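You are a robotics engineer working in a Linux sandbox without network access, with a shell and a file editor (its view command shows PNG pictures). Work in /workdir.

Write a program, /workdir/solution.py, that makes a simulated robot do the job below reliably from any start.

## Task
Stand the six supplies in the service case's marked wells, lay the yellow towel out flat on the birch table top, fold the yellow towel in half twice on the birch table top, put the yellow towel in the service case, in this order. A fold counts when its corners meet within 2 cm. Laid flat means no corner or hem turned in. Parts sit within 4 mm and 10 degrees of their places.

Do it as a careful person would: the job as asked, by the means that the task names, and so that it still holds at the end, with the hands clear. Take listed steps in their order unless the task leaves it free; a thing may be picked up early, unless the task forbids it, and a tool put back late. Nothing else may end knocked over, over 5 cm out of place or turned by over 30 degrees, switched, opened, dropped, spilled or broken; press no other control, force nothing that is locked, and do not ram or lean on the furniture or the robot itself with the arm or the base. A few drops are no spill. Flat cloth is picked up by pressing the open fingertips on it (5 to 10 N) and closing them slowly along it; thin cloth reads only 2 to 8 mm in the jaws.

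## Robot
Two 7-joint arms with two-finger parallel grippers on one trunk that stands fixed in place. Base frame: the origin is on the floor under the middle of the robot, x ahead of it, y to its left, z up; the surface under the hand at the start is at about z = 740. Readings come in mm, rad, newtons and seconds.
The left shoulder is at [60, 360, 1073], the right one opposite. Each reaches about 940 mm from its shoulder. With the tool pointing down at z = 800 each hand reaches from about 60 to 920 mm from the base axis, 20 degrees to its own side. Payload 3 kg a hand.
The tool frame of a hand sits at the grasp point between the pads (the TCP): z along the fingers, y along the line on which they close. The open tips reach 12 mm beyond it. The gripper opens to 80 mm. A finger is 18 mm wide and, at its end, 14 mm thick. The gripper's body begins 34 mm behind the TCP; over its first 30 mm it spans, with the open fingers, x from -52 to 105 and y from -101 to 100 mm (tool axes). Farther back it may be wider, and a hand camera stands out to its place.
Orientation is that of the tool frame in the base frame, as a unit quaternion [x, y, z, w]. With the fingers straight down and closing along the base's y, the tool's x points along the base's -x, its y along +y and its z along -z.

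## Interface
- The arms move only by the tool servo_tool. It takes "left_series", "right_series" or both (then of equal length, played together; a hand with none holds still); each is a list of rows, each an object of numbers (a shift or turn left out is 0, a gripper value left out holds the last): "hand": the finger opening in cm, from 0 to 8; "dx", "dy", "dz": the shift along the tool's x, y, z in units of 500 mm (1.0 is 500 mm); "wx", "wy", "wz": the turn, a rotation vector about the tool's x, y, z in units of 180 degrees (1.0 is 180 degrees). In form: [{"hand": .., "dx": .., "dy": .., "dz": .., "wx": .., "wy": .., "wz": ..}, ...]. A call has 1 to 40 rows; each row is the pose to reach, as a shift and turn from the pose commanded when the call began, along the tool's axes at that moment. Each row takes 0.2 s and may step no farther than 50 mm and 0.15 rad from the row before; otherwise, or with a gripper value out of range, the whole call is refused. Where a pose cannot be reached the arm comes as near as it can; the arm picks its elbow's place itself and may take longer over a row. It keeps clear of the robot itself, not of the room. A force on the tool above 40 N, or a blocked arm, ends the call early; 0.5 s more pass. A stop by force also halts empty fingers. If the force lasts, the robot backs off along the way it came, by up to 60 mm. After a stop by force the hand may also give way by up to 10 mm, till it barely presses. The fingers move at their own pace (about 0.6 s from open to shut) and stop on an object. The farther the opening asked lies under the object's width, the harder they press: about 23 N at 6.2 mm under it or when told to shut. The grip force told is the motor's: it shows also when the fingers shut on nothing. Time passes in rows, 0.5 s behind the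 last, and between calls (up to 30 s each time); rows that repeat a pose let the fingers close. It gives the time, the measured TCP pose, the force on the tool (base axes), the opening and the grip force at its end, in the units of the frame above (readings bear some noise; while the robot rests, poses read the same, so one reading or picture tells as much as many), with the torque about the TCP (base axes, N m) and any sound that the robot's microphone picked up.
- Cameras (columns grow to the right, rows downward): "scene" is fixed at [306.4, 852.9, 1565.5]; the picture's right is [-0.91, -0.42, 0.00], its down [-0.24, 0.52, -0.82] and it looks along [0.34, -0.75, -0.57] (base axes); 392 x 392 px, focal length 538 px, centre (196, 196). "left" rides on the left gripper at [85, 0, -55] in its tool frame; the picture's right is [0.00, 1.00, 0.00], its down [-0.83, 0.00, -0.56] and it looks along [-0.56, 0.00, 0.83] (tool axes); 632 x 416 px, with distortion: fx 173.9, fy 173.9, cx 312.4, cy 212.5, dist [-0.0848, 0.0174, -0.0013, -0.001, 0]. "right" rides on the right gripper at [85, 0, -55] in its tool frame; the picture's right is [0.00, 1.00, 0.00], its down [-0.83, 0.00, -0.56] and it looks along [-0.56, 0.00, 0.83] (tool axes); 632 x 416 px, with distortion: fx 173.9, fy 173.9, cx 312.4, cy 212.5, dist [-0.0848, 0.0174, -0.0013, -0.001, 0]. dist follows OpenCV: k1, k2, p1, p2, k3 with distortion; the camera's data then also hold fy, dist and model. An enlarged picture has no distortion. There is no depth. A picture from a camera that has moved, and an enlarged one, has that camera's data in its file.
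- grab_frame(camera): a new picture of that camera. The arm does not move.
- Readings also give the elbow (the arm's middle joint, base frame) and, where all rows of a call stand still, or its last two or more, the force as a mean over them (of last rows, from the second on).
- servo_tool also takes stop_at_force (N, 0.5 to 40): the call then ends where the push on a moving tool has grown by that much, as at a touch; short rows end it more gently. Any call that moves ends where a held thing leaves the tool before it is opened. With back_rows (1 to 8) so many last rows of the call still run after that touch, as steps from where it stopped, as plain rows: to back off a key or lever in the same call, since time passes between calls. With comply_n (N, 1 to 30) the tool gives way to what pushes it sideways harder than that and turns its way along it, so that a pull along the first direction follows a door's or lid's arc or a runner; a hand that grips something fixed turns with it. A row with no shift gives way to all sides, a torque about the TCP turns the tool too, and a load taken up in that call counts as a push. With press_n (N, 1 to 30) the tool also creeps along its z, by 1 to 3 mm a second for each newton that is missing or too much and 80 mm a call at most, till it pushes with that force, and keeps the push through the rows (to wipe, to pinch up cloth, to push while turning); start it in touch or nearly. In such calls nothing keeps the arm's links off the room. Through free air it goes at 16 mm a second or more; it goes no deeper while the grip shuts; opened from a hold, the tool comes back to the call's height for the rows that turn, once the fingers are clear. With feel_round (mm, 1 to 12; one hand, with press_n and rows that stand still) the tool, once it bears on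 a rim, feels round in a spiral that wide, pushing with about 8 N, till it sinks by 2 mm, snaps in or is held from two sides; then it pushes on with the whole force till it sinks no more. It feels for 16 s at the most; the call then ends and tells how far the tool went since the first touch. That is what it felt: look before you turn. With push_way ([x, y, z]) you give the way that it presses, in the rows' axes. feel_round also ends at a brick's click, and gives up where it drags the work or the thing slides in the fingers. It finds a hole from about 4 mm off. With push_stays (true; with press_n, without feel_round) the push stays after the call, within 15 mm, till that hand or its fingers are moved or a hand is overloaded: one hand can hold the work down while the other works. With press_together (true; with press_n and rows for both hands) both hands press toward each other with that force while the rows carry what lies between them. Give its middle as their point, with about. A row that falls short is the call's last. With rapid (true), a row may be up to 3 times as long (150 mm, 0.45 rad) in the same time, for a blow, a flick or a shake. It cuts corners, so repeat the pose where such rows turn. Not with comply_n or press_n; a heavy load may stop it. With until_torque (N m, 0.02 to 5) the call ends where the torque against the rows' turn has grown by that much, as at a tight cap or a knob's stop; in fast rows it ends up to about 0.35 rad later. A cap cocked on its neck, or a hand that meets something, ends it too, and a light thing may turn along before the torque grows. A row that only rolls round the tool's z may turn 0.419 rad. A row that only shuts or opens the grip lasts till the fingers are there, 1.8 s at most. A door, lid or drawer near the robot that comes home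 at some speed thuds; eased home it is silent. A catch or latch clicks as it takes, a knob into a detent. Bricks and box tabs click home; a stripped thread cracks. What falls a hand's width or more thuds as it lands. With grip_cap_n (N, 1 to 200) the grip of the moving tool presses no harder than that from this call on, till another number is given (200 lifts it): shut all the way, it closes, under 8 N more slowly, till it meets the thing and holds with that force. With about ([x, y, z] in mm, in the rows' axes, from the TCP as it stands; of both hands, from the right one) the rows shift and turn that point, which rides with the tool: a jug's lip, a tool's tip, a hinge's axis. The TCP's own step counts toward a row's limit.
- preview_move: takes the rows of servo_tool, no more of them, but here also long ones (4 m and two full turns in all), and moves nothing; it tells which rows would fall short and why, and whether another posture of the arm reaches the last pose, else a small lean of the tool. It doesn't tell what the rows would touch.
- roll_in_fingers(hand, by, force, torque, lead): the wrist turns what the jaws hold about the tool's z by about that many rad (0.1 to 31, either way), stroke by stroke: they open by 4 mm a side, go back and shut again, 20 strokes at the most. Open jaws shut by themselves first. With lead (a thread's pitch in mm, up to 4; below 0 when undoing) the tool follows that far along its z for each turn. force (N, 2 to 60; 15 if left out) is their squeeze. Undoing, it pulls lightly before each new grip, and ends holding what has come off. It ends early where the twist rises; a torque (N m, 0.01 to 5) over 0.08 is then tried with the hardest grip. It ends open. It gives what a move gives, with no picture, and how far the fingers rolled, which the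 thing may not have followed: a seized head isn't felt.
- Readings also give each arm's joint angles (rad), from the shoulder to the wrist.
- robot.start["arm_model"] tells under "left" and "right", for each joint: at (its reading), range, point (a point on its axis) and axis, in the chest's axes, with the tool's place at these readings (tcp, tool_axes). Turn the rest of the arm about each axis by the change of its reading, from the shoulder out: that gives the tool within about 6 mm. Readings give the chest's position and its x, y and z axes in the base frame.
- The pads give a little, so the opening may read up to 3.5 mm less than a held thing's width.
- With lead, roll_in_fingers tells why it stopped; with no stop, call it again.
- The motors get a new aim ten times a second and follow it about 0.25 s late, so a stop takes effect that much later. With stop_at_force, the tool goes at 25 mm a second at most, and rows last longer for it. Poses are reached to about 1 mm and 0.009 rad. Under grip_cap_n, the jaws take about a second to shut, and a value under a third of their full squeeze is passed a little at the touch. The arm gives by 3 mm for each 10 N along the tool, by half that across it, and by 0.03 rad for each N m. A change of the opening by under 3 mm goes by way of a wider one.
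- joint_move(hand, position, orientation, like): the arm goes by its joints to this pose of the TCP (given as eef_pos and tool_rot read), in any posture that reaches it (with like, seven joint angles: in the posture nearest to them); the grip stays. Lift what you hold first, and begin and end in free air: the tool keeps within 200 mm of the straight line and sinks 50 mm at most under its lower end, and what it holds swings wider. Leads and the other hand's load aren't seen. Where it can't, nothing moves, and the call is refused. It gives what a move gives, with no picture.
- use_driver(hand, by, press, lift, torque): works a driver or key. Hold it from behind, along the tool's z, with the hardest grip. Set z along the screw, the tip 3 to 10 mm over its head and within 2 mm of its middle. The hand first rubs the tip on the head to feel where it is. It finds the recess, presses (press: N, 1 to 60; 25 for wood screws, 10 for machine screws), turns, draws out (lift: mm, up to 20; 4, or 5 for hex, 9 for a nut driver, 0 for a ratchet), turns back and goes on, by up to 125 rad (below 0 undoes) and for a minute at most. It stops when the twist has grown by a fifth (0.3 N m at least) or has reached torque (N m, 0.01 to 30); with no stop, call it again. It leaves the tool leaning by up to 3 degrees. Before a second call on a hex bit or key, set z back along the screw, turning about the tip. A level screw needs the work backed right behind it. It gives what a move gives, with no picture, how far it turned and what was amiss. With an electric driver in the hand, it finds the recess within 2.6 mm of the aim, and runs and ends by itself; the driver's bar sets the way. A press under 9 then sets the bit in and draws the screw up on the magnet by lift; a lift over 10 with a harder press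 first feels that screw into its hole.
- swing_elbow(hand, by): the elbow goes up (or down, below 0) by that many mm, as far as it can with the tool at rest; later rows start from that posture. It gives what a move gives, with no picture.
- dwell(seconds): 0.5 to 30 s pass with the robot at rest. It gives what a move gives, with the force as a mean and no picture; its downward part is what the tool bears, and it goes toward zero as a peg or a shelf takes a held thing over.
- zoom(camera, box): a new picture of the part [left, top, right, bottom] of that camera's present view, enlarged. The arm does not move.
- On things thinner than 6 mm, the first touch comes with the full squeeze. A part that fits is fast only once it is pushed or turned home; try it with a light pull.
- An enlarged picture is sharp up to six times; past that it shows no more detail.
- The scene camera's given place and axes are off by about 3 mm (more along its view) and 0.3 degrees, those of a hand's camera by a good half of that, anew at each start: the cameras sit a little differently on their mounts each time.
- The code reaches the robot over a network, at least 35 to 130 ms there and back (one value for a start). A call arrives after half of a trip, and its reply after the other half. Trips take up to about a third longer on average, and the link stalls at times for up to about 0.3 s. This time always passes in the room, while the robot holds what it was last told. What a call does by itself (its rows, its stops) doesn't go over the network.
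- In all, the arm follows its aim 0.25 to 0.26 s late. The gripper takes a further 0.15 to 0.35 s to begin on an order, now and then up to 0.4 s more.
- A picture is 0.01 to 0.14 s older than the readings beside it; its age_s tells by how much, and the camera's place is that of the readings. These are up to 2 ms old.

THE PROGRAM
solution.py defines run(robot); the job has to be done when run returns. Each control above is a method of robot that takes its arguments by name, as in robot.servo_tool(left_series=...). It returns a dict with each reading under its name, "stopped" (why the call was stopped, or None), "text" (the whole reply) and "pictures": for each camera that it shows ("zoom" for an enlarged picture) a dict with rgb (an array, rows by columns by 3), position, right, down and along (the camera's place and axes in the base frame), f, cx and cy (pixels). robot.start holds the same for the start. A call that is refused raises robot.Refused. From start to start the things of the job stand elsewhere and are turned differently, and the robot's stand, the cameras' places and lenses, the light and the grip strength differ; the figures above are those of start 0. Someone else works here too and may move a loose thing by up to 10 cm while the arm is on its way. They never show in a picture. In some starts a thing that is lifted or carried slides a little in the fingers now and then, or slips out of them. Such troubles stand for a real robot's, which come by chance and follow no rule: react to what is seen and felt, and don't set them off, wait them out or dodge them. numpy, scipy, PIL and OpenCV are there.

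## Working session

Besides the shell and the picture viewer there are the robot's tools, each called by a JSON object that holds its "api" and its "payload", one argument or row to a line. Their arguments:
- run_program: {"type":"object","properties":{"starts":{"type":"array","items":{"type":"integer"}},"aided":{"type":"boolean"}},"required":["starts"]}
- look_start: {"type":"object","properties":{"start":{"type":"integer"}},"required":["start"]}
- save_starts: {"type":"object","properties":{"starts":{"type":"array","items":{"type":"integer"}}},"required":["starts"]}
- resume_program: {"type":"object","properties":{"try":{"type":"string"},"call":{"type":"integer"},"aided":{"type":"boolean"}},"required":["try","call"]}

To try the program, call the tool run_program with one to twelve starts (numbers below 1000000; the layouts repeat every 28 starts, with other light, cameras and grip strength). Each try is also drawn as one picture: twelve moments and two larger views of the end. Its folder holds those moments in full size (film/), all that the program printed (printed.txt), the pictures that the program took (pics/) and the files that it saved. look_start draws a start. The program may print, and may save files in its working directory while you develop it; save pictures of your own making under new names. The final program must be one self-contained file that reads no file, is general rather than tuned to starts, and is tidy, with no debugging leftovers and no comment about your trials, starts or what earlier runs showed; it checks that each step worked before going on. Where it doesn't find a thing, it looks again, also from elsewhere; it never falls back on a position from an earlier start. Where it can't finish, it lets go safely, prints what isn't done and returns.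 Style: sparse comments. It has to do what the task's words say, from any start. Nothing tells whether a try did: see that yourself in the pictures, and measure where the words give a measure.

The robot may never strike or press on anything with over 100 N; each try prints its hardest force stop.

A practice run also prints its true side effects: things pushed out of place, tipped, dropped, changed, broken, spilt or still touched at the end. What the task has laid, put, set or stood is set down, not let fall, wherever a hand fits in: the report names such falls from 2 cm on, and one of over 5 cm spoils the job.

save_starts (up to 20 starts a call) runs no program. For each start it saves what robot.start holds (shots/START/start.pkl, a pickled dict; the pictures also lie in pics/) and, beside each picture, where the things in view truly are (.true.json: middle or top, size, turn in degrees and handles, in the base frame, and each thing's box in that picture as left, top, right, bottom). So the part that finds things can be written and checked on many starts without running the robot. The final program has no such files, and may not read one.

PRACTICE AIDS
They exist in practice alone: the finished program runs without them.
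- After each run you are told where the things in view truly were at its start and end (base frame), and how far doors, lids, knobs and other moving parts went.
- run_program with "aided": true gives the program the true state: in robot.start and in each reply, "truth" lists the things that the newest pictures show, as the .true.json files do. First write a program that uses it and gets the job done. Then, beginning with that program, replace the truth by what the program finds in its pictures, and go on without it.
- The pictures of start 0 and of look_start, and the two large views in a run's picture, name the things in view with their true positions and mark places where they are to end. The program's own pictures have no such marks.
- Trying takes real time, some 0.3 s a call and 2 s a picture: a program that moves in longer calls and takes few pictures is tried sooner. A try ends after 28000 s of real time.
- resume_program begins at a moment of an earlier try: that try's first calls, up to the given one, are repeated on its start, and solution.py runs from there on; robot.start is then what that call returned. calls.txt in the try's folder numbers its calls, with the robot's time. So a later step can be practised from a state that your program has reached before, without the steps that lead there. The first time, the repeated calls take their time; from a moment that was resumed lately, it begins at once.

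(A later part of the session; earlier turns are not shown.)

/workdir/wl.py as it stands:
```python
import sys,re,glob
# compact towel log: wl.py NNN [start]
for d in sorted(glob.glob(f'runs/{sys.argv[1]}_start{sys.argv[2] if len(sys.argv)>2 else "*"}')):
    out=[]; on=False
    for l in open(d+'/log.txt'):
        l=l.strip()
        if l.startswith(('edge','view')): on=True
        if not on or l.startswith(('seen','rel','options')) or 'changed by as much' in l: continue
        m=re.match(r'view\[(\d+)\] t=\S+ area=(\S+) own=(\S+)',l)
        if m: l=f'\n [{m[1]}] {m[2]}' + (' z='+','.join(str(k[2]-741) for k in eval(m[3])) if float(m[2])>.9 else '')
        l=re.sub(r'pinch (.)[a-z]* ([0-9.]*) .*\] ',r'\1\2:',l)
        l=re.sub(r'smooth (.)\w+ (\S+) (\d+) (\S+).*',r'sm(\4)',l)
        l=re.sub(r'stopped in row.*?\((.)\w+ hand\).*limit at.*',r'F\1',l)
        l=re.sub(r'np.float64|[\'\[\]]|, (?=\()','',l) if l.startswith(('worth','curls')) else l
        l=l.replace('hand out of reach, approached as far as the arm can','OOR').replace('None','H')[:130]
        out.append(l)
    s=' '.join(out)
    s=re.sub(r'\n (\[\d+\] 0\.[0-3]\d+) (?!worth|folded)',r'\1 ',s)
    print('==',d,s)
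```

{"api": "run_program", "payload": {
  "starts": [0,2,3,7,9,14],
  "aided": true
}}

```text
start 0: the program ran to its end; ended at 576 s after 271 calls; force stops 4, the hardest at 40 N; side effects: none; picture: runs/100_start0/film.png
truly, at the start (base frame, mm): air duster can middle [828.0, 158.0, 789.0], turned -57.0 degrees; screen cleaner bottle middle [848.0, -76.0, 781.0], turned 119.0 degrees; foam swab tube middle [849.0, 237.0, 782.0], turned -38.0 degrees; thermal paste jar middle [776.0, -109.0, 763.0], turned -56.0 degrees; fan oil bottle middle [833.0, -10.0, 773.0], turned 117.0 degrees; solder coil tube middle [869.0, 47.0, 776.0], turned 113.0 degrees; yellow towel middle [671.0, -217.0, 762.0], its own corners [[778.0, -180.0, 751.0], [730.0, -235.0, 741.0], [642.0, -309.0, 751.0], [615.0, -114.0, 741.0]], 19% lying open; birch table top top [711.0, 15.0, 740.0], turned 90.0 degrees; service case top [671.0, 47.0, 747.0], turned 90.0 degrees; tube amplifier chassis middle [691.0, 565.0, 799.0], turned -90.0 degrees; preamp tube middle [699.0, 777.0, 782.0], turned -10.0 degrees; blue t-shirt middle [556.0, -604.0, 781.0], its own corners (two of the hem, then the upper outer ends) [[420.0, -560.0, 742.0], [556.0, -586.0, 741.0], [470.0, -680.0, 743.0], [486.0, -525.0, 741.0]], the middle of its top edge [695.0, -612.0, 749.0], 13% lying open
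truly, at the end (base frame, mm): air duster can middle [828.0, 158.0, 789.0], turned -57.0 degrees; screen cleaner bottle middle [848.0, -76.0, 781.0], turned 119.0 degrees; foam swab tube middle [849.0, 237.0, 782.0], turned -38.0 degrees; thermal paste jar middle [776.0, -109.0, 763.0], turned -56.0 degrees; fan oil bottle middle [833.0, -10.0, 773.0], turned 117.0 degrees; solder coil tube middle [869.0, 47.0, 776.0], turned 113.0 degrees; yellow towel middle [441.0, -4.0, 744.0], its own corners [[370.0, -148.0, 744.0], [370.0, -148.0, 743.0], [374.0, 138.0, 741.0], [372.0, 136.0, 742.0]], 45% lying open; birch table top top [711.0, 15.0, 740.0], turned 90.0 degrees; service case top [671.0, 47.0, 747.0], turned 90.0 degrees; service case middle [671.0, 90.0, 756.0], turned -90.0 degrees; tube amplifier chassis middle [691.0, 565.0, 799.0], turned -90.0 degrees; amplifier knob middle [621.0, 365.0, 749.0], turned -130.0 degrees; amplifier knob middle [621.0, 305.0, 749.0], turned -65.0 degrees; amplifier knob middle [677.0, 365.0, 749.0], turned -30.0 degrees

start 2: the program ran to its end; ended at 643 s after 260 calls; force stops 2, the hardest at 40 N; side effects: none; picture: runs/100_start2/film.png
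truly, at the start (base frame, mm): air duster can middle [805.0, 205.0, 789.0], turned -64.0 degrees; screen cleaner bottle middle [754.0, 69.0, 781.0], turned 169.0 degrees; foam swab tube middle [799.0, 270.0, 782.0], turned -26.0 degrees; thermal paste jar middle [711.0, -44.0, 763.0], turned -108.0 degrees; fan oil bottle middle [814.0, 135.0, 773.0], turned -86.0 degrees; solder coil tube middle [792.0, 16.0, 776.0], turned -65.0 degrees; yellow towel middle [572.0, -133.0, 759.0], its own corners [[688.0, -130.0, 744.0], [641.0, -169.0, 741.0], [538.0, -218.0, 741.0], [514.0, -4.0, 741.0]], 29% lying open; birch table top top [661.0, 65.0, 740.0], turned 90.0 degrees; service case top [621.0, 97.0, 747.0], turned 90.0 degrees; tube shield middle [739.0, 355.0, 771.0], turned -90.0 degrees; service case middle [621.0, 140.0, 756.0], turned -90.0 degrees; fuse cap middle [683.0, 355.0, 753.0], turned -90.0 degrees; amplifier knob middle [627.0, 355.0, 749.0], turned -110.0 degrees; amplifier knob middle [571.0, 355.0, 749.0], turned -65.0 degrees; tube shield middle [795.0, 355.0, 771.0], turned -90.0 degrees; amplifier knob middle [627.0, 415.0, 749.0], turned -30.0 degrees
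truly, at the end (base frame, mm): air duster can middle [805.0, 205.0, 789.0], turned -64.0 degrees; screen cleaner bottle middle [754.0, 69.0, 781.0], turned 169.0 degrees; foam swab tube middle [799.0, 270.0, 782.0], turned -26.0 degrees; thermal paste jar middle [721.0, -43.0, 763.0], turned -108.0 degrees; fan oil bottle middle [814.0, 135.0, 773.0], turned -86.0 degrees; solder coil tube middle [792.0, 16.0, 776.0], turned -65.0 degrees; yellow towel middle [480.0, -196.0, 742.0], its own corners [[320.0, -39.0, 741.0], [631.0, -50.0, 757.0], [636.0, -350.0, 741.0], [324.0, -345.0, 748.0]], 97% lying open; birch table top top [661.0, 65.0, 740.0], turned 90.0 degrees; service case top [613.0, 99.0, 747.0], turned 87.0 degrees; tube amplifier chassis middle [641.0, 615.0, 799.0], turned -90.0 degrees; amplifier knob middle [571.0, 415.0, 749.0], turned -130.0 degrees; amplifier knob middle [571.0, 355.0, 749.0], turned -65.0 degrees; amplifier knob middle [627.0, 415.0, 749.0], turned -30.0 degrees; amplifier knob middle [627.0, 355.0, 749.0], turned -110.0 degrees; amplifier knob middle [683.0, 415.0, 749.0], turned -80.0 degrees; cartridge fuse middle [595.0, 827.0, 760.0], turned 90.0 degrees

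start 3: the program ran to its end; ended at 686 s after 322 calls; force stops 3, the hardest at 40 N; side effects: none; picture: runs/100_start3/film.png
truly, at the start (base frame, mm): air duster can middle [809.0, 240.0, 789.0], turned -155.0 degrees; screen cleaner bottle middle [820.0, 2.0, 781.0], turned 170.0 degrees; foam swab tube middle [793.0, 318.0, 782.0], turned -17.0 degrees; thermal paste jar middle [778.0, 113.0, 763.0], turned -98.0 degrees; fan oil bottle middle [739.0, -26.0, 773.0], turned 1.0 degrees; solder coil tube middle [786.0, 182.0, 776.0], turned 40.0 degrees; yellow towel middle [585.0, -127.0, 759.0], its own corners [[707.0, -152.0, 744.0], [634.0, -182.0, 741.0], [528.0, -202.0, 742.0], [582.0, 13.0, 741.0]], 31% lying open; birch table top top [661.0, 115.0, 740.0], turned 90.0 degrees; service case top [621.0, 147.0, 747.0], turned 90.0 degrees; service case middle [621.0, 190.0, 756.0], turned -90.0 degrees; amplifier knob middle [571.0, 405.0, 749.0], turned -65.0 degrees; amplifier knob middle [627.0, 405.0, 749.0], turned -110.0 degrees; blue t-shirt middle [506.0, -504.0, 781.0], its own corners (two of the hem, then the upper outer ends) [[370.0, -460.0, 742.0], [506.0, -486.0, 741.0], [420.0, -580.0, 743.0], [436.0, -425.0, 741.0]], the middle of its top edge [645.0, -512.0, 749.0], 13% lying open; amplifier knob middle [571.0, 465.0, 749.0], turned -130.0 degrees; fuse cap middle [683.0, 405.0, 753.0], turned -90.0 degrees; amplifier knob middle [627.0, 465.0, 749.0], turned -30.0 degrees
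truly, at the end (base frame, mm): air duster can middle [809.0, 240.0, 789.0], turned -155.0 degrees; screen cleaner bottle middle [820.0, 2.0, 781.0], turned 170.0 degrees; foam swab tube middle [793.0, 318.0, 782.0], turned -17.0 degrees; thermal paste jar middle [778.0, 113.0, 763.0], turned -98.0 degrees; fan oil bottle middle [739.0, -26.0, 773.0], turned 1.0 degrees; solder coil tube middle [786.0, 182.0, 776.0], turned 40.0 degrees; yellow towel middle [381.0, -132.0, 748.0], its own corners [[408.0, 4.0, 741.0], [424.0, -263.0, 741.0], [355.0, -313.0, 749.0], [408.0, -28.0, 741.0]], 34% lying open; birch table top top [661.0, 115.0, 740.0], turned 90.0 degrees; service case top [621.0, 147.0, 747.0], turned 90.0 degrees; amplifier knob middle [571.0, 465.0, 749.0], turned -130.0 degrees; amplifier knob middle [571.0, 405.0, 749.0], turned -65.0 degrees; tube amplifier chassis middle [641.0, 665.0, 799.0], turned -90.0 degrees; amplifier knob middle [627.0, 465.0, 749.0], turned -30.0 degrees; amplifier knob middle [627.0, 405.0, 749.0], turned -110.0 degrees; amplifier knob middle [683.0, 465.0, 749.0], turned -80.0 degrees; fuse cap middle [683.0, 405.0, 753.0], turned -90.0 degrees

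start 7: the program ran to its end; ended at 799 s after 356 calls; force stops 2, the hardest at 40 N; side effects: none; picture: runs/100_start7/film.png
truly, at the start (base frame, mm): air duster can middle [803.0, -113.0, 789.0], turned 110.0 degrees; screen cleaner bottle middle [807.0, -342.0, 781.0], turned -40.0 degrees; foam swab tube middle [786.0, -8.0, 782.0], turned -29.0 degrees; thermal paste jar middle [822.0, 79.0, 763.0], turned 66.0 degrees; fan oil bottle middle [796.0, -200.0, 773.0], turned 174.0 degrees; solder coil tube middle [821.0, 32.0, 776.0], turned 80.0 degrees; yellow towel middle [601.0, -370.0, 764.0], its own corners [[705.0, -386.0, 749.0], [642.0, -420.0, 741.0], [539.0, -433.0, 741.0], [595.0, -234.0, 751.0]], 21% lying open; birch table top top [661.0, -135.0, 740.0], turned 90.0 degrees; service case top [621.0, -103.0, 747.0], turned 90.0 degrees; tube shield middle [739.0, 155.0, 771.0], turned -90.0 degrees; service case middle [621.0, -60.0, 756.0], turned -90.0 degrees; fuse cap middle [683.0, 155.0, 753.0], turned -90.0 degrees; tube shield middle [795.0, 155.0, 771.0], turned -90.0 degrees; amplifier knob middle [627.0, 155.0, 749.0], turned -110.0 degrees; amplifier knob middle [571.0, 155.0, 749.0], turned -65.0 degrees; tube shield middle [795.0, 215.0, 771.0], turned -90.0 degrees
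truly, at the end (base frame, mm): air duster can middle [803.0, -113.0, 789.0], turned 110.0 degrees; screen cleaner bottle middle [807.0, -342.0, 781.0], turned -40.0 degrees; foam swab tube middle [786.0, -8.0, 782.0], turned -29.0 degrees; thermal paste jar middle [822.0, 79.0, 763.0], turned 66.0 degrees; fan oil bottle middle [796.0, -200.0, 773.0], turned 174.0 degrees; solder coil tube middle [821.0, 32.0, 776.0], turned 80.0 degrees; yellow towel middle [397.0, -45.0, 744.0], its own corners [[335.0, -197.0, 746.0], [331.0, 92.0, 759.0], [325.0, 99.0, 741.0], [336.0, -195.0, 741.0]], 46% lying open; birch table top top [661.0, -135.0, 740.0], turned 90.0 degrees; service case top [621.0, -103.0, 747.0], turned 90.0 degrees; service case middle [621.0, -60.0, 756.0], turned -90.0 degrees; preamp tube middle [649.0, 627.0, 782.0], turned -10.0 degrees; pilot bulb middle [595.0, 733.0, 763.0], turned -90.0 degrees; amplifier knob middle [571.0, 155.0, 749.0], turned -65.0 degrees; power tube middle [703.0, 627.0, 796.0], turned -125.0 degrees; tube amplifier chassis middle [641.0, 415.0, 799.0], turned -90.0 degrees; preamp tube middle [649.0, 733.0, 782.0], turned -50.0 degrees

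start 9: the program ran to its end; ended at 681 s after 314 calls; force stops 2, the hardest at 40 N; side effects: none; picture: runs/100_start9/film.png
truly, at the start (base frame, mm): air duster can middle [810.0, -147.0, 789.0], turned 158.0 degrees; screen cleaner bottle middle [790.0, -53.0, 781.0], turned 132.0 degrees; foam swab tube middle [765.0, 201.0, 782.0], turned -67.0 degrees; thermal paste jar middle [778.0, 102.0, 763.0], turned 69.0 degrees; fan oil bottle middle [825.0, 153.0, 773.0], turned 11.0 degrees; solder coil tube middle [761.0, 10.0, 776.0], turned 28.0 degrees; yellow towel middle [636.0, -295.0, 765.0], its own corners [[723.0, -263.0, 755.0], [701.0, -318.0, 741.0], [591.0, -381.0, 764.0], [580.0, -182.0, 743.0]], 19% lying open; birch table top top [661.0, -35.0, 740.0], turned 90.0 degrees; service case top [621.0, -3.0, 747.0], turned 90.0 degrees; service case middle [621.0, 40.0, 756.0], turned -90.0 degrees; amplifier knob middle [571.0, 255.0, 749.0], turned -65.0 degrees; amplifier knob middle [627.0, 255.0, 749.0], turned -110.0 degrees; fuse cap middle [683.0, 255.0, 753.0], turned -90.0 degrees; amplifier knob middle [571.0, 315.0, 749.0], turned -130.0 degrees; tube shield middle [739.0, 255.0, 771.0], turned -90.0 degrees; amplifier knob middle [627.0, 315.0, 749.0], turned -30.0 degrees
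truly, at the end (base frame, mm): air duster can middle [810.0, -147.0, 789.0], turned 158.0 degrees; screen cleaner bottle middle [790.0, -53.0, 781.0], turned 132.0 degrees; foam swab tube middle [765.0, 201.0, 782.0], turned -67.0 degrees; thermal paste jar middle [778.0, 102.0, 763.0], turned 69.0 degrees; fan oil bottle middle [825.0, 153.0, 773.0], turned 11.0 degrees; solder coil tube middle [761.0, 10.0, 776.0], turned 28.0 degrees; yellow towel middle [394.0, 11.0, 743.0], its own corners [[332.0, 168.0, 741.0], [314.0, 163.0, 741.0], [330.0, -152.0, 741.0], [332.0, -141.0, 746.0]], 49% lying open; birch table top top [661.0, -35.0, 740.0], turned 90.0 degrees; service case top [621.0, -3.0, 747.0], turned 90.0 degrees; service case middle [621.0, 40.0, 756.0], turned -90.0 degrees; tube amplifier chassis middle [641.0, 515.0, 799.0], turned -90.0 degrees; cartridge fuse middle [595.0, 727.0, 760.0], turned 90.0 degrees; preamp tube middle [649.0, 727.0, 782.0], turned -10.0 degrees; amplifier knob middle [571.0, 255.0, 749.0], turned -65.0 degrees; amplifier knob middle [571.0, 315.0, 749.0], turned -130.0 degrees; power tube middle [703.0, 727.0, 796.0], turned -125.0 degrees

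start 14: the program ran to its end; ended at 756 s after 342 calls; force stops 0; side effects: none; picture: runs/100_start14/film.png
truly, at the start (base frame, mm): air duster can middle [766.0, 233.0, 789.0], turned -118.0 degrees; screen cleaner bottle middle [812.0, 3.0, 781.0], turned 73.0 degrees; foam swab tube middle [786.0, 292.0, 782.0], turned -17.0 degrees; thermal paste jar middle [653.0, 50.0, 763.0], turned 178.0 degrees; fan oil bottle middle [819.0, 344.0, 773.0], turned 86.0 degrees; solder coil tube middle [821.0, 173.0, 776.0], turned -136.0 degrees; yellow towel middle [613.0, -76.0, 764.0], its own corners [[715.0, -77.0, 750.0], [656.0, -123.0, 741.0], [540.0, -120.0, 743.0], [599.0, 40.0, 741.0]], 20% lying open; birch table top top [661.0, 165.0, 740.0], turned 90.0 degrees; service case top [621.0, 197.0, 747.0], turned 90.0 degrees; blue t-shirt middle [506.0, -454.0, 781.0], its own corners (two of the hem, then the upper outer ends) [[370.0, -410.0, 742.0], [506.0, -436.0, 741.0], [420.0, -530.0, 743.0], [436.0, -375.0, 741.0]], the middle of its top edge [645.0, -462.0, 749.0], 13% lying open; tube amplifier chassis middle [641.0, 715.0, 799.0], turned -90.0 degrees; amplifier knob middle [571.0, 515.0, 749.0], turned -130.0 degrees
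truly, at the end (base frame, mm): air duster can middle [766.0, 233.0, 789.0], turned -118.0 degrees; screen cleaner bottle middle [812.0, 3.0, 781.0], turned 73.0 degrees; foam swab tube middle [786.0, 292.0, 782.0], turned -17.0 degrees; thermal paste jar middle [644.0, 51.0, 763.0], turned 158.0 degrees; fan oil bottle middle [819.0, 344.0, 773.0], turned 86.0 degrees; solder coil tube middle [821.0, 173.0, 776.0], turned -136.0 degrees; yellow towel middle [430.0, -122.0, 743.0], its own corners [[618.0, -10.0, 748.0], [528.0, -308.0, 743.0], [337.0, -248.0, 741.0], [313.0, 60.0, 745.0]], 85% lying open; birch table top top [661.0, 165.0, 740.0], turned 90.0 degrees; service case top [621.0, 197.0, 747.0], turned 90.0 degrees; amplifier knob middle [571.0, 515.0, 749.0], turned -130.0 degrees; amplifier knob middle [571.0, 455.0, 749.0], turned -65.0 degrees; amplifier knob middle [627.0, 515.0, 749.0], turned -30.0 degrees; amplifier knob middle [627.0, 455.0, 749.0], turned -110.0 degrees; tube amplifier chassis middle [641.0, 715.0, 799.0], turned -90.0 degrees; amplifier knob middle [683.0, 515.0, 749.0], turned -80.0 degrees; fuse cap middle [683.0, 455.0, 753.0], turned -90.0 degrees
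```

```bash
cd /workdir; python3 wl.py 100 | sed 's/np.float64//g'
```

```text
== runs/100_start0 edge 288.0 296.0 
 [9] 0.195 worth (c2:3, 0.1)(c1:48, -1.0)(c0:3, -0.5)(c3:22, 0.6) 4 78 l0.11:2.0 
 [21] 0.483 r6:3.0 taut 353 2.0 3.0 [0, H] 
 [35] 0.515 l5:2.7 taut 231 2.7 2.6 [H, H] 
 [61] 0.725 worth (c1:50, 0.2)(c2:89, 0.9)(c3:3, 0.7)(c0:3, 0.9) 2 217 hem -1 -89 312 r6:3.3 l6:2.8 taut 292 2.8 3.1 [H, H] 
 [90] 0.998 z=0,0,0,0 worth (c0:4, 0.8)(c1:0, 0.4)(c2:3, 1.0)(c3:4, 0.8) 1 305 sm(c1:5) 
 [99] 1.000 z=0,0,0,0 worth (c0:3, 0.8)(c1:1, 0.7)(c2:3, 0.9)(c3:3, 0.8) 0 307 curls (c0:3, -1)(c1:1, -1)(c2:3, 1)(c3:3, 0) l6:2.3 r6:2.6 grip [2.3, 2.6] 
 [121] 0.507 folded? [160.4 320.6] 0.965 pairs=[2,3,317,316,318,315] r7:3.5 bear [((756.5), (6.19)), ((756.4), (8.49))] [140] Fl pushed [array([0.3, 0.9, 1.8]), array([ 1.2, -0.4,  4.1])] 
 [147] 0.482 folded? [163.  304.3] 0.951 pairs=[2,3,303,300,302,301] r7:3.3 [167] Fl bear [((756.2), (8.06)), ((757.1), (8.46))] [171] Fr pushed [array([ 0. , -0.6,  0. ]), array([ 1.3, -1.5,  2.6])] 
 [178] 0.493 folded? [163.7 317.4] 0.93 pairs=[2,3,318,315,317,316] r7:3.8 bear [((756.4), (6.09)), ((756.5), (7.45))] pushed [array([-0.85,  1.86,  9.39]), array([-1.1 , -2.71,  9.96])] [198] Fr 
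 [204] 0.452 folded? [164.7 288. ] 0.934 pairs=[3,4,287,282,285,284] ridge [4.5, 0.0] [223] right OOR: row 3 (row 3: the arm would meet the other arm; short by 5.0 mm and 0.0 rad) [224] left OOR: row 1 (row 1: the arm would meet the other arm; short by 29.0 mm and 0.0 rad) bear [((756.4), (8.47)), ((756.6), (5.8))] pushed [array([ 0.31, -4.79,  8.95]), array([0.19, 3.73, 5.98])] 
 [240] 0.507 folded? [159.7 322.2] 0.965 pairs=[2,4,318,315,318,315] r7:3.5 bear [((756.7), (5.62)), ((756.6), (5.63))] pushed [array([0.53, 2.06, 6.24]), array([ 0.48, -1.77,  5.1 ])] 
 [265] 0.445 folded? [169.7 286.1] 0.897 pairs=[1,3,286,284,286,284] 
 [268] 0.444 folded? [169.8 285.8] 0.897 pairs=[1,3,286,284,286,284] 
 [271] 0.445 worth (c0:1, 0.9)(c0:158, 1.0)(c2:158, 0.9)(c3:3, 0.8) 0 157 time
== runs/100_start14 edge 238.0 246.0 
 [9] 0.210 worth (c2:3, 0.0)(c1:46, -0.5)(c0:4, -0.1)(c3:14, 0.4) 5 103 l0.11:2.6 [21] 0.312 r6:3.6 taut 352 2.6 3.6 [0, 0] 
 [35] 0.489 l5:2.7 taut 252 2.7 3.5 [H, 0] 
 [61] 0.485 worth (c1:4, 0.3)(c3:118, -0.4)(c3:1, 0.8)(c0:3, 0.6) 3 118 l4:8.1 
 [86] 0.486 r4:2.8 taut 387 2.6 2.9 [0, H] 
 [113] 0.534 
 [116] 0.537 l4:2.8 taut 293 2.8 2.8 [H, H] 
 [156] 1.006 z=3,0,0,14 worth (c1:4, 0.8)(c2:4, 0.9)(c3:8, 0.8)(c0:2, 0.9) 0 310 curls (c1:4, -1)(c2:4, 1)(c3:8, 9)(c0:2, 2) l6:2.8 r6:2.5 grip [2.8, 2.5] 
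 [178] 0.507 folded? [160.1 321.1] 0.967 pairs=[317,318,2,5,317,318] r7:3.2 bear [((756.6), (7.04)), ((756.6), (6.7))] [198] stopped in row 5 (left hand): the arm was blocked (arm near the other arm); the commanded pose is now the measured one pushed [array([ 0.2, -0.3,  1.7]), array([ 0.6, -0.3,  2.3])] 
 [205] 0.479 folded? [166.5 310.3] 0.907 pairs=[308,310,2,6,308,310] r7:2.8 bear [((756.8), (5.78)), ((756.6), (5.99))] pushed [array([-0.3 ,  2.44,  6.42]), array([ 0.32, -3.83, 11.18])] 
 [235] 0.443 folded? [169.2 286.7] 0.894 pairs=[284,286,2,7,284,286] 
 [238] 0.442 folded? [168.8 286.5] 0.896 pairs=[284,286,2,7,284,286] 
 [241] 0.442 worth (c1:3, 0.8)(c1:159, 0.8)(c0:157, 1.0)(c0:1, 0.8) 0 156 l4:3.2 [267] 0.352 r4:0.2 r8:2.9 taut 366 3.1 2.9 [0, H] 
 [299] 0.587 
 [302] 0.577 l4:2.8 taut 302 2.8 2.9 [H, H] 
 [342] 0.847 worth (c2:27, 0.4)(c1:3, 0.8)(c0:1, 0.7)(c3:2, 1.0) 1 226 time
== runs/100_start2 edge 236.0 246.0 
 [9] 0.284 worth (c2:89, -0.7)(c1:53, -0.6)(c0:2, 0.2)(c3:3, 0.4) 5 114 r0.11:1.7 [19] 0.314 l6:4.6 taut 321 4.6 1.7 [H, -22] 
 [34] 0.513 
 [37] 0.556 r5:2.4 taut 248 4.3 2.4 [H, H] 
 [60] 0.831 worth (c0:4, 0.8)(c3:6, -0.1)(c2:14, 0.3)(c1:33, 0.9) 3 278 hem -1 -88 278 r6:1.1 l6:8.8 taut 316 2.7 1.0 [H, H] [83] Fr [85] Fr 
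 [92] 0.320 worth (c1:79, -0.8)(c0:23, -0.6)(c3:12, 0.3)(c2:16, 0.5) 5 95 l0.11:2.4 [104] 0.278 r6:1.7 taut 360 2.4 1.7 [0, H] 
 [118] 0.563 
 [121] 0.564 l5:1.7 taut 253 1.7 1.7 [H, H] 
 [146] 0.780 worth (c0:35, 0.4)(c3:32, -0.2)(c2:0, 0.4)(c1:72, 0.4) 4 222 hem 1 -77 276 r6:3.7 l6:2.6 [159] right OOR: row 3 (row 3: joint 4 at its end (1 is at the shoulder); short by 6.0 mm and 0.0 rad) taut 261 2.7 3.2 [H, H] 
 [177] 0.829 worth (c1:66, 0.5)(c0:4, 0.7)(c3:25, -0.2)(c2:2, 0.4) 3 226 hem 1 -104 301 r6:1.8 [186] left OOR: row 6 (row 6: the arm would meet the other arm; short by 21.0 mm and 0.0 rad) [189] left OOR: row 3 (row 3: the arm is stretched; short by 28.0 mm and 0.0 rad) 
 [193] 0.834 worth (c1:71, 0.7)(c0:3, 0.8)(c3:3, -0.8)(c2:3, 0.5) 2 226 hem 1 -101 310 r6:2.1 l6:2.4 taut 280 2.4 2.1 [0, H] 
 [222] 0.900 worth (c2:3, 0.3)(c1:5, 0.5)(c0:2, 0.7)(c3:3, 0.1) 2 241 hem -1 -75 306 r6:2.6 l6:2.7 taut 282 2.7 2.5 [H, H] 
 [251] 0.994 z=0,16,0,7 worth (c3:2, 0.8)(c2:4, 0.4)(c1:7, 0.9)(c0:2, 0.9) 1 301 sm(c2:6) 
 [260] 0.991 z=0,16,0,7 worth (c3:2, 0.8)(c2:5, 0.5)(c1:7, 1.0)(c0:1, 0.9) 1 302 time
== runs/100_start3 edge 236.0 246.0 
 [9] 0.299 worth (c1:44, -0.7)(c0:1, -0.2)(c3:3, 0.7)(c2:65, 0.3) 5 118 l4:2.1 [34] 0.352 r6:7.8 taut 344 2.0 7.2 [0, H] 
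 [48] 0.442 l5:2.4 taut 221 2.4 3.8 [H, H] 
 [73] 0.701 worth (c1:20, 0.4)(c0:98, 0.7)(c3:4, 0.7)(c2:6, -0.1) 3 202 hem -1 -95 310 r6:8.5 l6:2.6 taut 284 2.6 3.2 [H, H] 
 [102] 1.000 z=0,19,7,0 worth (c2:3, 0.9)(c1:12, -0.0)(c0:3, 0.9)(c3:1, 0.7) 1 301 sm(c1:2) 
 [111] 0.995 z=0,16,7,0 worth (c2:3, 0.8)(c1:6, 0.6)(c0:3, 0.9)(c3:2, 0.7) 0 307 curls (c2:3, 6)(c1:6, 18)(c0:3, 2)(c3:2, 1) l6:2.7 r6:2.4 grip [2.7, 2.4] 
 [134] 0.505 folded? [160.9 320.9] 0.959 pairs=[317,316,9,3,319,314] r7:2.9 bear [((756.5), (6.13)), ((756.5), (6.6))] pushed [array([-1.56,  1.85,  7.96]), array([ 0.4 , -1.87,  7.09])] 
 [160] 0.446 folded? [163.8 287.9] 0.927 pairs=[287,284,8,4,288,283] ridge [3.4, 2.1] bear [((756.4), (6.29)), ((756.7), (6.91))] pushed [array([ 0.25, -3.06,  9.19]), array([-0.48,  2.5 ,  4.58])] 
 [194] 0.497 folded? [160.5 319.1] 0.952 pairs=[320,314,6,5,319,315] r7:3.4 [213] Fl bear [((757.5), (7.57)), ((756.3), (7.7))] [216] Fl pushed [array([ 0.7, -0.8,  1.9]), array([0.8, 0.2, 2.3])] 
 [223] 0.479 folded? [165.2 308.2] 0.922 pairs=[308,303,6,5,308,303] r7:3.1 bear [((756.8), (7.97)), ((756.6), (8.07))] [242] Fl pushed [array([0. , 0. , 3.6]), array([ 0.3, -0.1,  0.5])] 
 [250] 0.455 folded? [170.1 301.3] 0.871 pairs=[302,296,6,5,301,297] 
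 [253] 0.456 folded? [169.6 301.6] 0.873 pairs=[302,296,6,5,301,297] 
 [256] 0.456 worth (c1:1, 0.9)(c2:153, 0.9)(c0:155, 0.9)(c3:2, 0.9) 0 155 r4:3.1 [279] 0.390 l4:6.1 taut 289 6.2 3.2 [H, 0] taut 286 5.9 3.2 [H, 0] 
 [322] 0.331 worth (c2:2, 0.6)(c1:72, 0.8)(c0:4, 0.8)(c0:105, -0.5) 3 102 time
== runs/100_start7 edge 238.0 246.0 
 [9] 0.214 worth (c2:57, -0.6)(c0:2, 0.2)(c3:6, -0.0)(c2:51, -1.0) 5 96 l0.11:3.0 [21] 0.341 
 [28] 0.345 worth (c0:63, -0.7)(c1:14, 0.7)(c3:6, 0.3)(c2:86, -0.4) 4 143 l0.11:2.6 [40] 0.393 
 [46] 0.420 worth (c3:9, 0.4)(c2:69, -0.7)(c2:75, -0.8)(c1:25, 0.8) 4 104 l0.11:2.2 
 [58] 0.422 r0.06:3.4 taut 285 2.1 3.3 [0, H] taut 288 2.0 3.3 [0, H] 
 [92] 0.278 worth (c0:128, -0.3)(c1:20, -0.2)(c3:32, 0.1)(c3:47, -1.1) 5 57 r0.11:1.6 
 [102] 0.406 l6:3.0 taut 376 2.9 1.6 [H, 0] 
 [117] 0.672 
 [120] 0.629 r5:2.2 taut 251 2.9 2.4 [H, 0] 
 [144] 0.922 z=4,15,0,12 worth (c0:3, 0.9)(c3:3, 0.7)(c2:61, -0.9)(c1:8, 0.6) 1 252 [149] Fr sm(c2:57) 
 [153] 0.935 z=4,15,0,12 worth (c0:2, 1.0)(c3:3, 0.8)(c2:43, -0.5)(c1:8, 0.6) 1 273 hem -1 -87 296 r6:2.3 [163] left OOR: row 2 (row 2: the arm would meet the other arm; short by 9.0 mm and 0.087 rad) [165] right OOR: row 2 (row 2: the arm would meet the other arm; short by 17.0 mm and 0.0 rad) 
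 [169] 0.845 worth (c0:2, 1.0)(c3:5, 0.8)(c2:44, -0.5)(c1:7, 0.6) 2 259 hem 1 10 271 r6:2.8 l6:7.7 taut 233 3.5 2.8 [0, H] 
 [200] 0.912 z=5,15,8,10 worth (c0:2, 0.9)(c3:3, 0.8)(c2:44, -0.6)(c1:8, 0.6) 2 267 hem -1 1 309 r6:2.4 l6:2.8 taut 291 2.7 2.4 [H, H] [224] Fr 
 [229] 1.006 z=1,15,7,12 worth (c0:3, 0.8)(c3:3, 0.8)(c2:3, 0.8)(c1:7, 0.8) 0 309 curls (c0:3, -1)(c3:3, 10)(c2:3, 7)(c1:7, 14) l6:2.8 r6:2.9 grip [2.8, 2.9] 
 [251] 0.509 folded? [159.9 320.7] 0.972 pairs=[311,313,17,5,315,309] r7:2.4 r8:2.6 r9:3.1 bear [((756.5), (5.59)), ((756.9), (7.67))] pushed [array([-0.55,  2.6 , 10.85]), array([-1.82,  0.14,  7.59])] 
 [285] 0.476 folded? [161.3 301.5] 0.959 pairs=[290,299,19,9,296,293] ridge [2.3, 3.3] [304] left OOR: row 2 (row 2: the arm would meet the other arm; short by 28.0 mm and 0.0 rad) bear [((756.4), (6.24)), ((756.5), (8.46))] pushed [array([ 0.77, -5.09,  7.86]), array([0.09, 6.77, 9.72])] 
 [319] 0.505 folded? [158.  321.9] 0.974 pairs=[311,317,20,6,318,311] r7:3.3 bear [((756.6), (6.89)), ((756.4), (6.87))] pushed [array([-0.19,  2.35,  6.75]), array([-0.08, -2.51,  7.09])] 
 [350] 0.454 folded? [168.5 296.4] 0.89 pairs=[289,294,20,5,296,288] 
 [353] 0.454 folded? [168.6 296.5] 0.89 pairs=[289,294,20,5,296,288] 
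 [356] 0.454 worth (c3:2, 0.9)(c3:156, 0.9)(c1:148, 0.9)(c2:2, 0.7) 0 153 time
== runs/100_start9 edge 236.0 246.0 
 [9] 0.197 worth (c2:6, -0.1)(c1:34, -1.0)(c0:4, 0.0)(c3:2, 0.2) 5 94 l0.11:3.2 [21] 0.355 r6:4.5 taut 296 3.1 4.5 [22, -45] taut 295 3.1 4.5 [22, -45] 
 [49] 0.307 worth (c1:3, 0.2)(c0:3, 1.0)(c3:2, 0.4)(c1:134, 0.0) 5 133 r0.11:2.8 [60] 0.399 l0.02:1.7 taut 335 1.7 3.1 [45, 0] 
 [83] 0.454 
 [86] 0.464 r0.04:2.4 taut 253 1.7 1.3 [45, H] 
 [115] 0.784 worth (c2:0, 0.9)(c1:1, 0.9)(c0:52, 0.6)(c3:20, 0.5) 0 238 hem -1 -73 310 r6:2.4 l6:5.0 taut 256 2.4 2.4 [0, H] 
 [146] 0.661 worth (c3:60, 0.1)(c2:2, 0.9)(c1:0, 1.0)(c0:33, 0.7) 2 200 hem 1 12 312 r6:2.6 l6:2.8 taut 288 2.8 2.6 [H, H] 
 [176] 0.989 z=0,9,2,6 worth (c3:1, 1.0)(c2:2, 1.0)(c1:2, 0.9)(c0:2, 0.8) 0 306 curls (c3:1, 6)(c2:2, -1)(c1:2, 7)(c0:2, 0) l6:2.6 r6:2.8 grip [2.6, 2.8] 
 [198] 0.510 folded? [159.7 325.6] 0.961 pairs=[20,15,315,310,323,302] r7:7.0 bear [((756.3), (7.45)), ((756.5), (5.91))] [216] Fl pushed [array([-0.3,  0.8,  1.7]), array([1. , 0.1, 1.1])] 
 [223] 0.497 folded? [162.5 317.9] 0.942 pairs=[21,14,312,304,317,299] r7:2.2 r8:2.7 r9:3.1 bear [((756.6), (7.05)), ((756.2), (7.44))] [249] stopped in row 4 (left hand): the arm was blocked (arm near the other arm); the commanded pose is now the measured one pushed [array([ 0.5, -0.3, -0.1]), array([ 0.3, -0.5,  1. ])] 
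 [256] 0.488 folded? [163.7 318.3] 0.918 pairs=[18,14,313,306,319,300] r7:3.8 bear [((756.5), (7.42)), ((756.4), (7.31))] [276] the left forearm leant on something, up to 45 N | stopped in row 7 (left hand): the arm was blocked (forearm on the other ar pushed [array([0. , 0.2, 2.1]), array([ 0.6, -0.6,  1.3])] 
 [283] 0.484 folded? [165.5 314.6] 0.912 pairs=[19,13,309,303,315,298] r7:2.9 bear [((756.9), (6.71)), ((756.2), (8.0))] [301] Fr pushed [array([0.2, 0.4, 1.3]), array([0.2, 0.1, 2.2])] 
 [308] 0.487 folded? [166.8 318.7] 0.897 pairs=[19,12,315,309,320,305] 
 [311] 0.486 folded? [166.5 318.7] 0.898 pairs=[19,12,315,309,320,305] 
 [314] 0.486 worth (c2:2, 0.8)(c3:153, 0.9)(c0:141, 0.9)(c1:2, 0.6) 0 155 time
```

```bash
cd /workdir && cat mk.sh && wc -l src/*.py && cat src/a_motion.py
```

```text
cd /workdir; cat src/a_motion.py src/b_vision.py src/c_find.py src/d_supplies.py src/e_outline.py src/f_towel.py src/g_fold.py src/h_main.py src/dbg.py src/cal.py src/$1.py > solution.py; python3 -c "import ast;ast.parse(open('solution.py').read())"
   211 src/a_motion.py
   127 src/b_vision.py
    74 src/base0.py
   159 src/c_find.py
     1 src/cal.py
   335 src/d_supplies.py
    99 src/dbg.py
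    10 src/e0.py
    35 src/e1.py
     6 src/e10.py
    14 src/e11.py
    15 src/e12.py
    19 src/e13.py
    21 src/e14.py
    19 src/e15.py
    25 src/e16.py
    15 src/e17.py
    20 src/e18.py
    18 src/e19.py
    26 src/e2.py
     3 src/e20.py
    23 src/e21.py
    21 src/e22.py
    38 src/e23.py
    45 src/e24.py
    23 src/e25.py
    34 src/e26.py
    25 src/e27.py
    41 src/e28.py
    23 src/e29.py
    36 src/e3.py
     5 src/e30.py
    19 src/e4.py
    13 src/e5.py
    34 src/e6.py
    16 src/e7.py
    14 src/e8.py
    20 src/e9.py
    89 src/e_outline.py
   376 src/f_towel.py
   171 src/g_fold.py
    44 src/h_main.py
  2362 total
"""Packs the service case: six supplies into their wells, then the towel, spread out and folded twice."""
import itertools
from collections import namedtuple

import cv2
import numpy as np
from scipy import ndimage, optimize
from scipy.spatial.transform import Rotation as Rot

HANDS = ("left", "right")
OTHER = {"left": "right", "right": "left"}
SIDE = {"left": 1.0, "right": -1.0}
SHOULDER = {h: np.array([60.0, 360.0 * SIDE[h], 1073.0]) for h in HANDS}
UP = np.array([0.0, 0.0, 1.0])
FLIP = np.diag([-1.0, 1.0, -1.0])
TABLE = 740.0
TIP = 12.3
CRUISE = TABLE + 215


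class Failed(Exception):
    pass


def vec(*parts):
    return np.hstack(parts).astype(float)


def norm(v):
    return np.linalg.norm(v, axis=-1)


def unit(v):
    v = np.asarray(v, float)
    return v / np.maximum(norm(v), 1e-9)[..., None]


def heading(v):
    return float(np.degrees(np.arctan2(v[1], v[0])))


def toward(deg):
    return np.array([np.cos(np.radians(deg)), np.sin(np.radians(deg))])


def wrap(deg, period=360.0):
    return (deg + period / 2) % period - period / 2


def ori(yaw=0.0, pitch=0.0, roll=0.0):
    """Tool axes: fingers down, leaning by pitch toward the heading yaw; the camera is behind them."""
    return Rot.from_euler("ZYX", [yaw, -pitch, roll], degrees=True).as_matrix() @ FLIP


def angles(r):
    return Rot.from_matrix(r @ FLIP).as_euler("ZYX", degrees=True) * [1, -1, 1]


def wrist_turn(hand, p, yaw):
    """The last joint's angle for a hand at p; it works from about -200 to 110 degrees."""
    return wrap(SIDE[hand] * (yaw - heading(p[:2] - SHOULDER[hand][:2])) + 45) - 45


def stretch(hand, p, r):
    """Distance from shoulder to wrist; the straight arm measures 719 mm."""
    flange = p - 207 * r[:, 2] - SHOULDER[hand]
    return norm(flange - 88 * unit(flange - (flange @ r[:, 2]) * r[:, 2]))


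def in_reach(hand, p, r):
    near = norm(p[:2] - SHOULDER[hand][:2])
    return near > 200 and 215 < stretch(hand, p, r) < 707 and -198 < wrist_turn(hand, p, angles(r)[0]) < 108


def turn_between(a, b):
    return Rot.from_matrix(a.T @ b).as_rotvec()


def blend(a, b, t):
    return a[0] + t * (b[0] - a[0]), a[1] @ Rot.from_rotvec(t * turn_between(a[1], b[1])).as_matrix()


class Rig:
    """Moves to poses given in the base frame, on top of the robot's relative rows."""

    def __init__(self, robot):
        self.robot = robot
        self.last = robot.start
        self.aim = {h: self.pose(h) for h in HANDS}

    def pose(self, hand):
        return vec(self.last[hand + "_eef_pos"]), Rot.from_quat(self.last[hand + "_tool_rot"]).as_matrix()

    def at(self, hand):
        return self.pose(hand)[0]

    def gap(self, hand):
        return self.last[hand + "_finger_gap"]

    def joints(self, hand):
        return vec(self.last[hand + "_joint angles"])

    def force(self, hand):
        return vec(self.last.get(hand + "_mean force") or self.last[hand + "_wrist_force"])

    def rows(self, hand, track):
        p0, r0 = self.aim[hand]
        rows = []
        for p, r, gap in track:
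            step = vec(r0.T @ (p - p0) / 500, turn_between(r0, r) / np.pi)
            rows.append(dict(zip(("dx", "dy", "dz", "wx", "wy", "wz"), map(float, step))))
            if gap is not None:
                rows[-1]["hand"] = float(np.clip(gap / 10, 0, 8))
        return rows

    def play(self, tracks, **options):
        """Runs lists of (position, axes, opening); returns why they stopped early, or None."""
        count = max(len(t) for t in tracks.values())
        for first in range(0, count, 40):
            part = {h: t[first:first + 40] for h, t in tracks.items()}
            self.last = self.robot.servo_tool(**{h + "_series": self.rows(h, t) for h, t in part.items()}, **options)
            stopped = self.last["stopped"]
            for hand, track in part.items():
                self.follow(hand, track[-1][:2], bool(stopped) or "press_n" in options or "comply_n" in options)
            if stopped:
                return stopped
            if any(norm(self.aim[h][0] - t[-1][0]) > 9 or norm(turn_between(self.aim[h][1], t[-1][1])) > 0.019
                   for h, t in part.items()):
                break
        return None

    def follow(self, hand, aim, lost):
        p, r = self.pose(hand)
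        p = p - 0.25 * UP * self.force(hand)[2] * (abs(self.force(hand)[2]) > 2.5)
        off, twist = norm(p - aim[0]), norm(turn_between(aim[1], r))
        shift = 1.0 if lost or off > 3 else 0.25
        self.aim[hand] = (aim[0] + shift * (p - aim[0]), blend(aim, (p, r), 1.0 if twist > 0.02 else 0.2)[1])

    def path(self, ways, step=40.0, turn=0.13, hold=0, **options):
        """Moves the hands together through their waypoints (position, axes, opening); None keeps a value."""
        now = {h: self.aim[h] for h in ways}
        tracks = {h: [] for h in ways}
        for k in range(max(len(w) for w in ways.values())):
            goals = {}
            for hand, way in ways.items():
                p, r, gap = way[min(k, len(way) - 1)]
                goals[hand] = (now[hand][0] if p is None else vec(p), now[hand][1] if r is None else r, gap)
            count = int(np.ceil(max(max(norm(g[0] - now[h][0]) / step, norm(turn_between(now[h][1], g[1])) / turn, 1)
                                    for h, g in goals.items())))
            for hand, goal in goals.items():
                tracks[hand] += [(*blend(now[hand], goal, (i + 1) / count), goal[2]) for i in range(count)]
                now[hand] = goal[:2]
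        return self.play({h: t + t[-1:] * hold for h, t in tracks.items()}, **options)

    def go(self, goals, **options):
        return self.path({h: [g] for h, g in goals.items()}, **options)

    def move(self, hand, p=None, r=None, gap=None, **options):
        return self.go({hand: (p, r, gap)}, **options)

    def shift(self, hand, by, **options):
        return self.move(hand, self.aim[hand][0] + by, **options)

    def settle(self, hand, p, r):
        """Takes out what is left of the pose error."""
        for _ in range(3):
            if norm(self.at(hand) - p) < 0.4 and norm(turn_between(self.pose(hand)[1], r)) < 0.006:
                break
            self.aim[hand] = self.pose(hand)
            self.move(hand, p, r)

    def arc(self, hand, p, r, gap=None, height=CRUISE):
        """Waypoints that rise, swing about the shoulder with the wrist turning the way it can, and end above p."""
        def polar(q, axes):
            reach, (yaw, pitch, roll) = q[:2] - SHOULDER[hand][:2], angles(axes)
            return vec(norm(reach), heading(reach), max(q[2], height), wrist_turn(hand, q, yaw), pitch, roll)

        way = []
        for far, bearing, z, turn, pitch, roll in np.linspace(polar(*self.aim[hand]), polar(vec(p), r), 4):
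            q = vec(SHOULDER[hand][:2] + far * toward(bearing), z)
            way.append((q, ori(bearing + SIDE[hand] * turn, pitch, roll), gap if way else None))
        return way

    def travel(self, hand, p, r, gap=None, height=CRUISE, **options):
        way = self.arc(hand, p, r, gap, height)
        stopped = self.path({hand: way}, **options)
        if not stopped and (norm(self.at(hand) - way[-1][0]) > 8 or abs(self.joints(hand)[[2, 4]]).max() > 1.6):
            self.untangle(hand, *way[-1][:2])
        if not stopped and norm(self.aim[hand][0] - p) > 2:
            stopped = self.move(hand, p, r, gap, **options)
        return stopped

    def untangle(self, hand, p, r):
        """Goes to a pose by the joints, into the plain elbow-up posture."""
        like = [-SIDE[hand] * np.radians(heading(p - SHOULDER[hand])), 0.3, 0, 1.7, 0, 1.1,
                np.radians(wrist_turn(hand, p, angles(r)[0]))]
        try:
            self.last = self.robot.joint_move(hand=hand, position=p.tolist(), like=[float(a) for a in like],
                                              orientation=Rot.from_matrix(r).as_quat().tolist())
        except self.robot.Refused:
            return
        self.aim[hand] = self.pose(hand)

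    def park(self, hand):
        p = vec(400, 560 * SIDE[hand], TABLE + 300)
        if norm(self.at(hand) - p) > 30:
            self.travel(hand, p, ori(), 80)

    def wait(self, seconds):
        self.last = self.robot.dwell(seconds=seconds)
```

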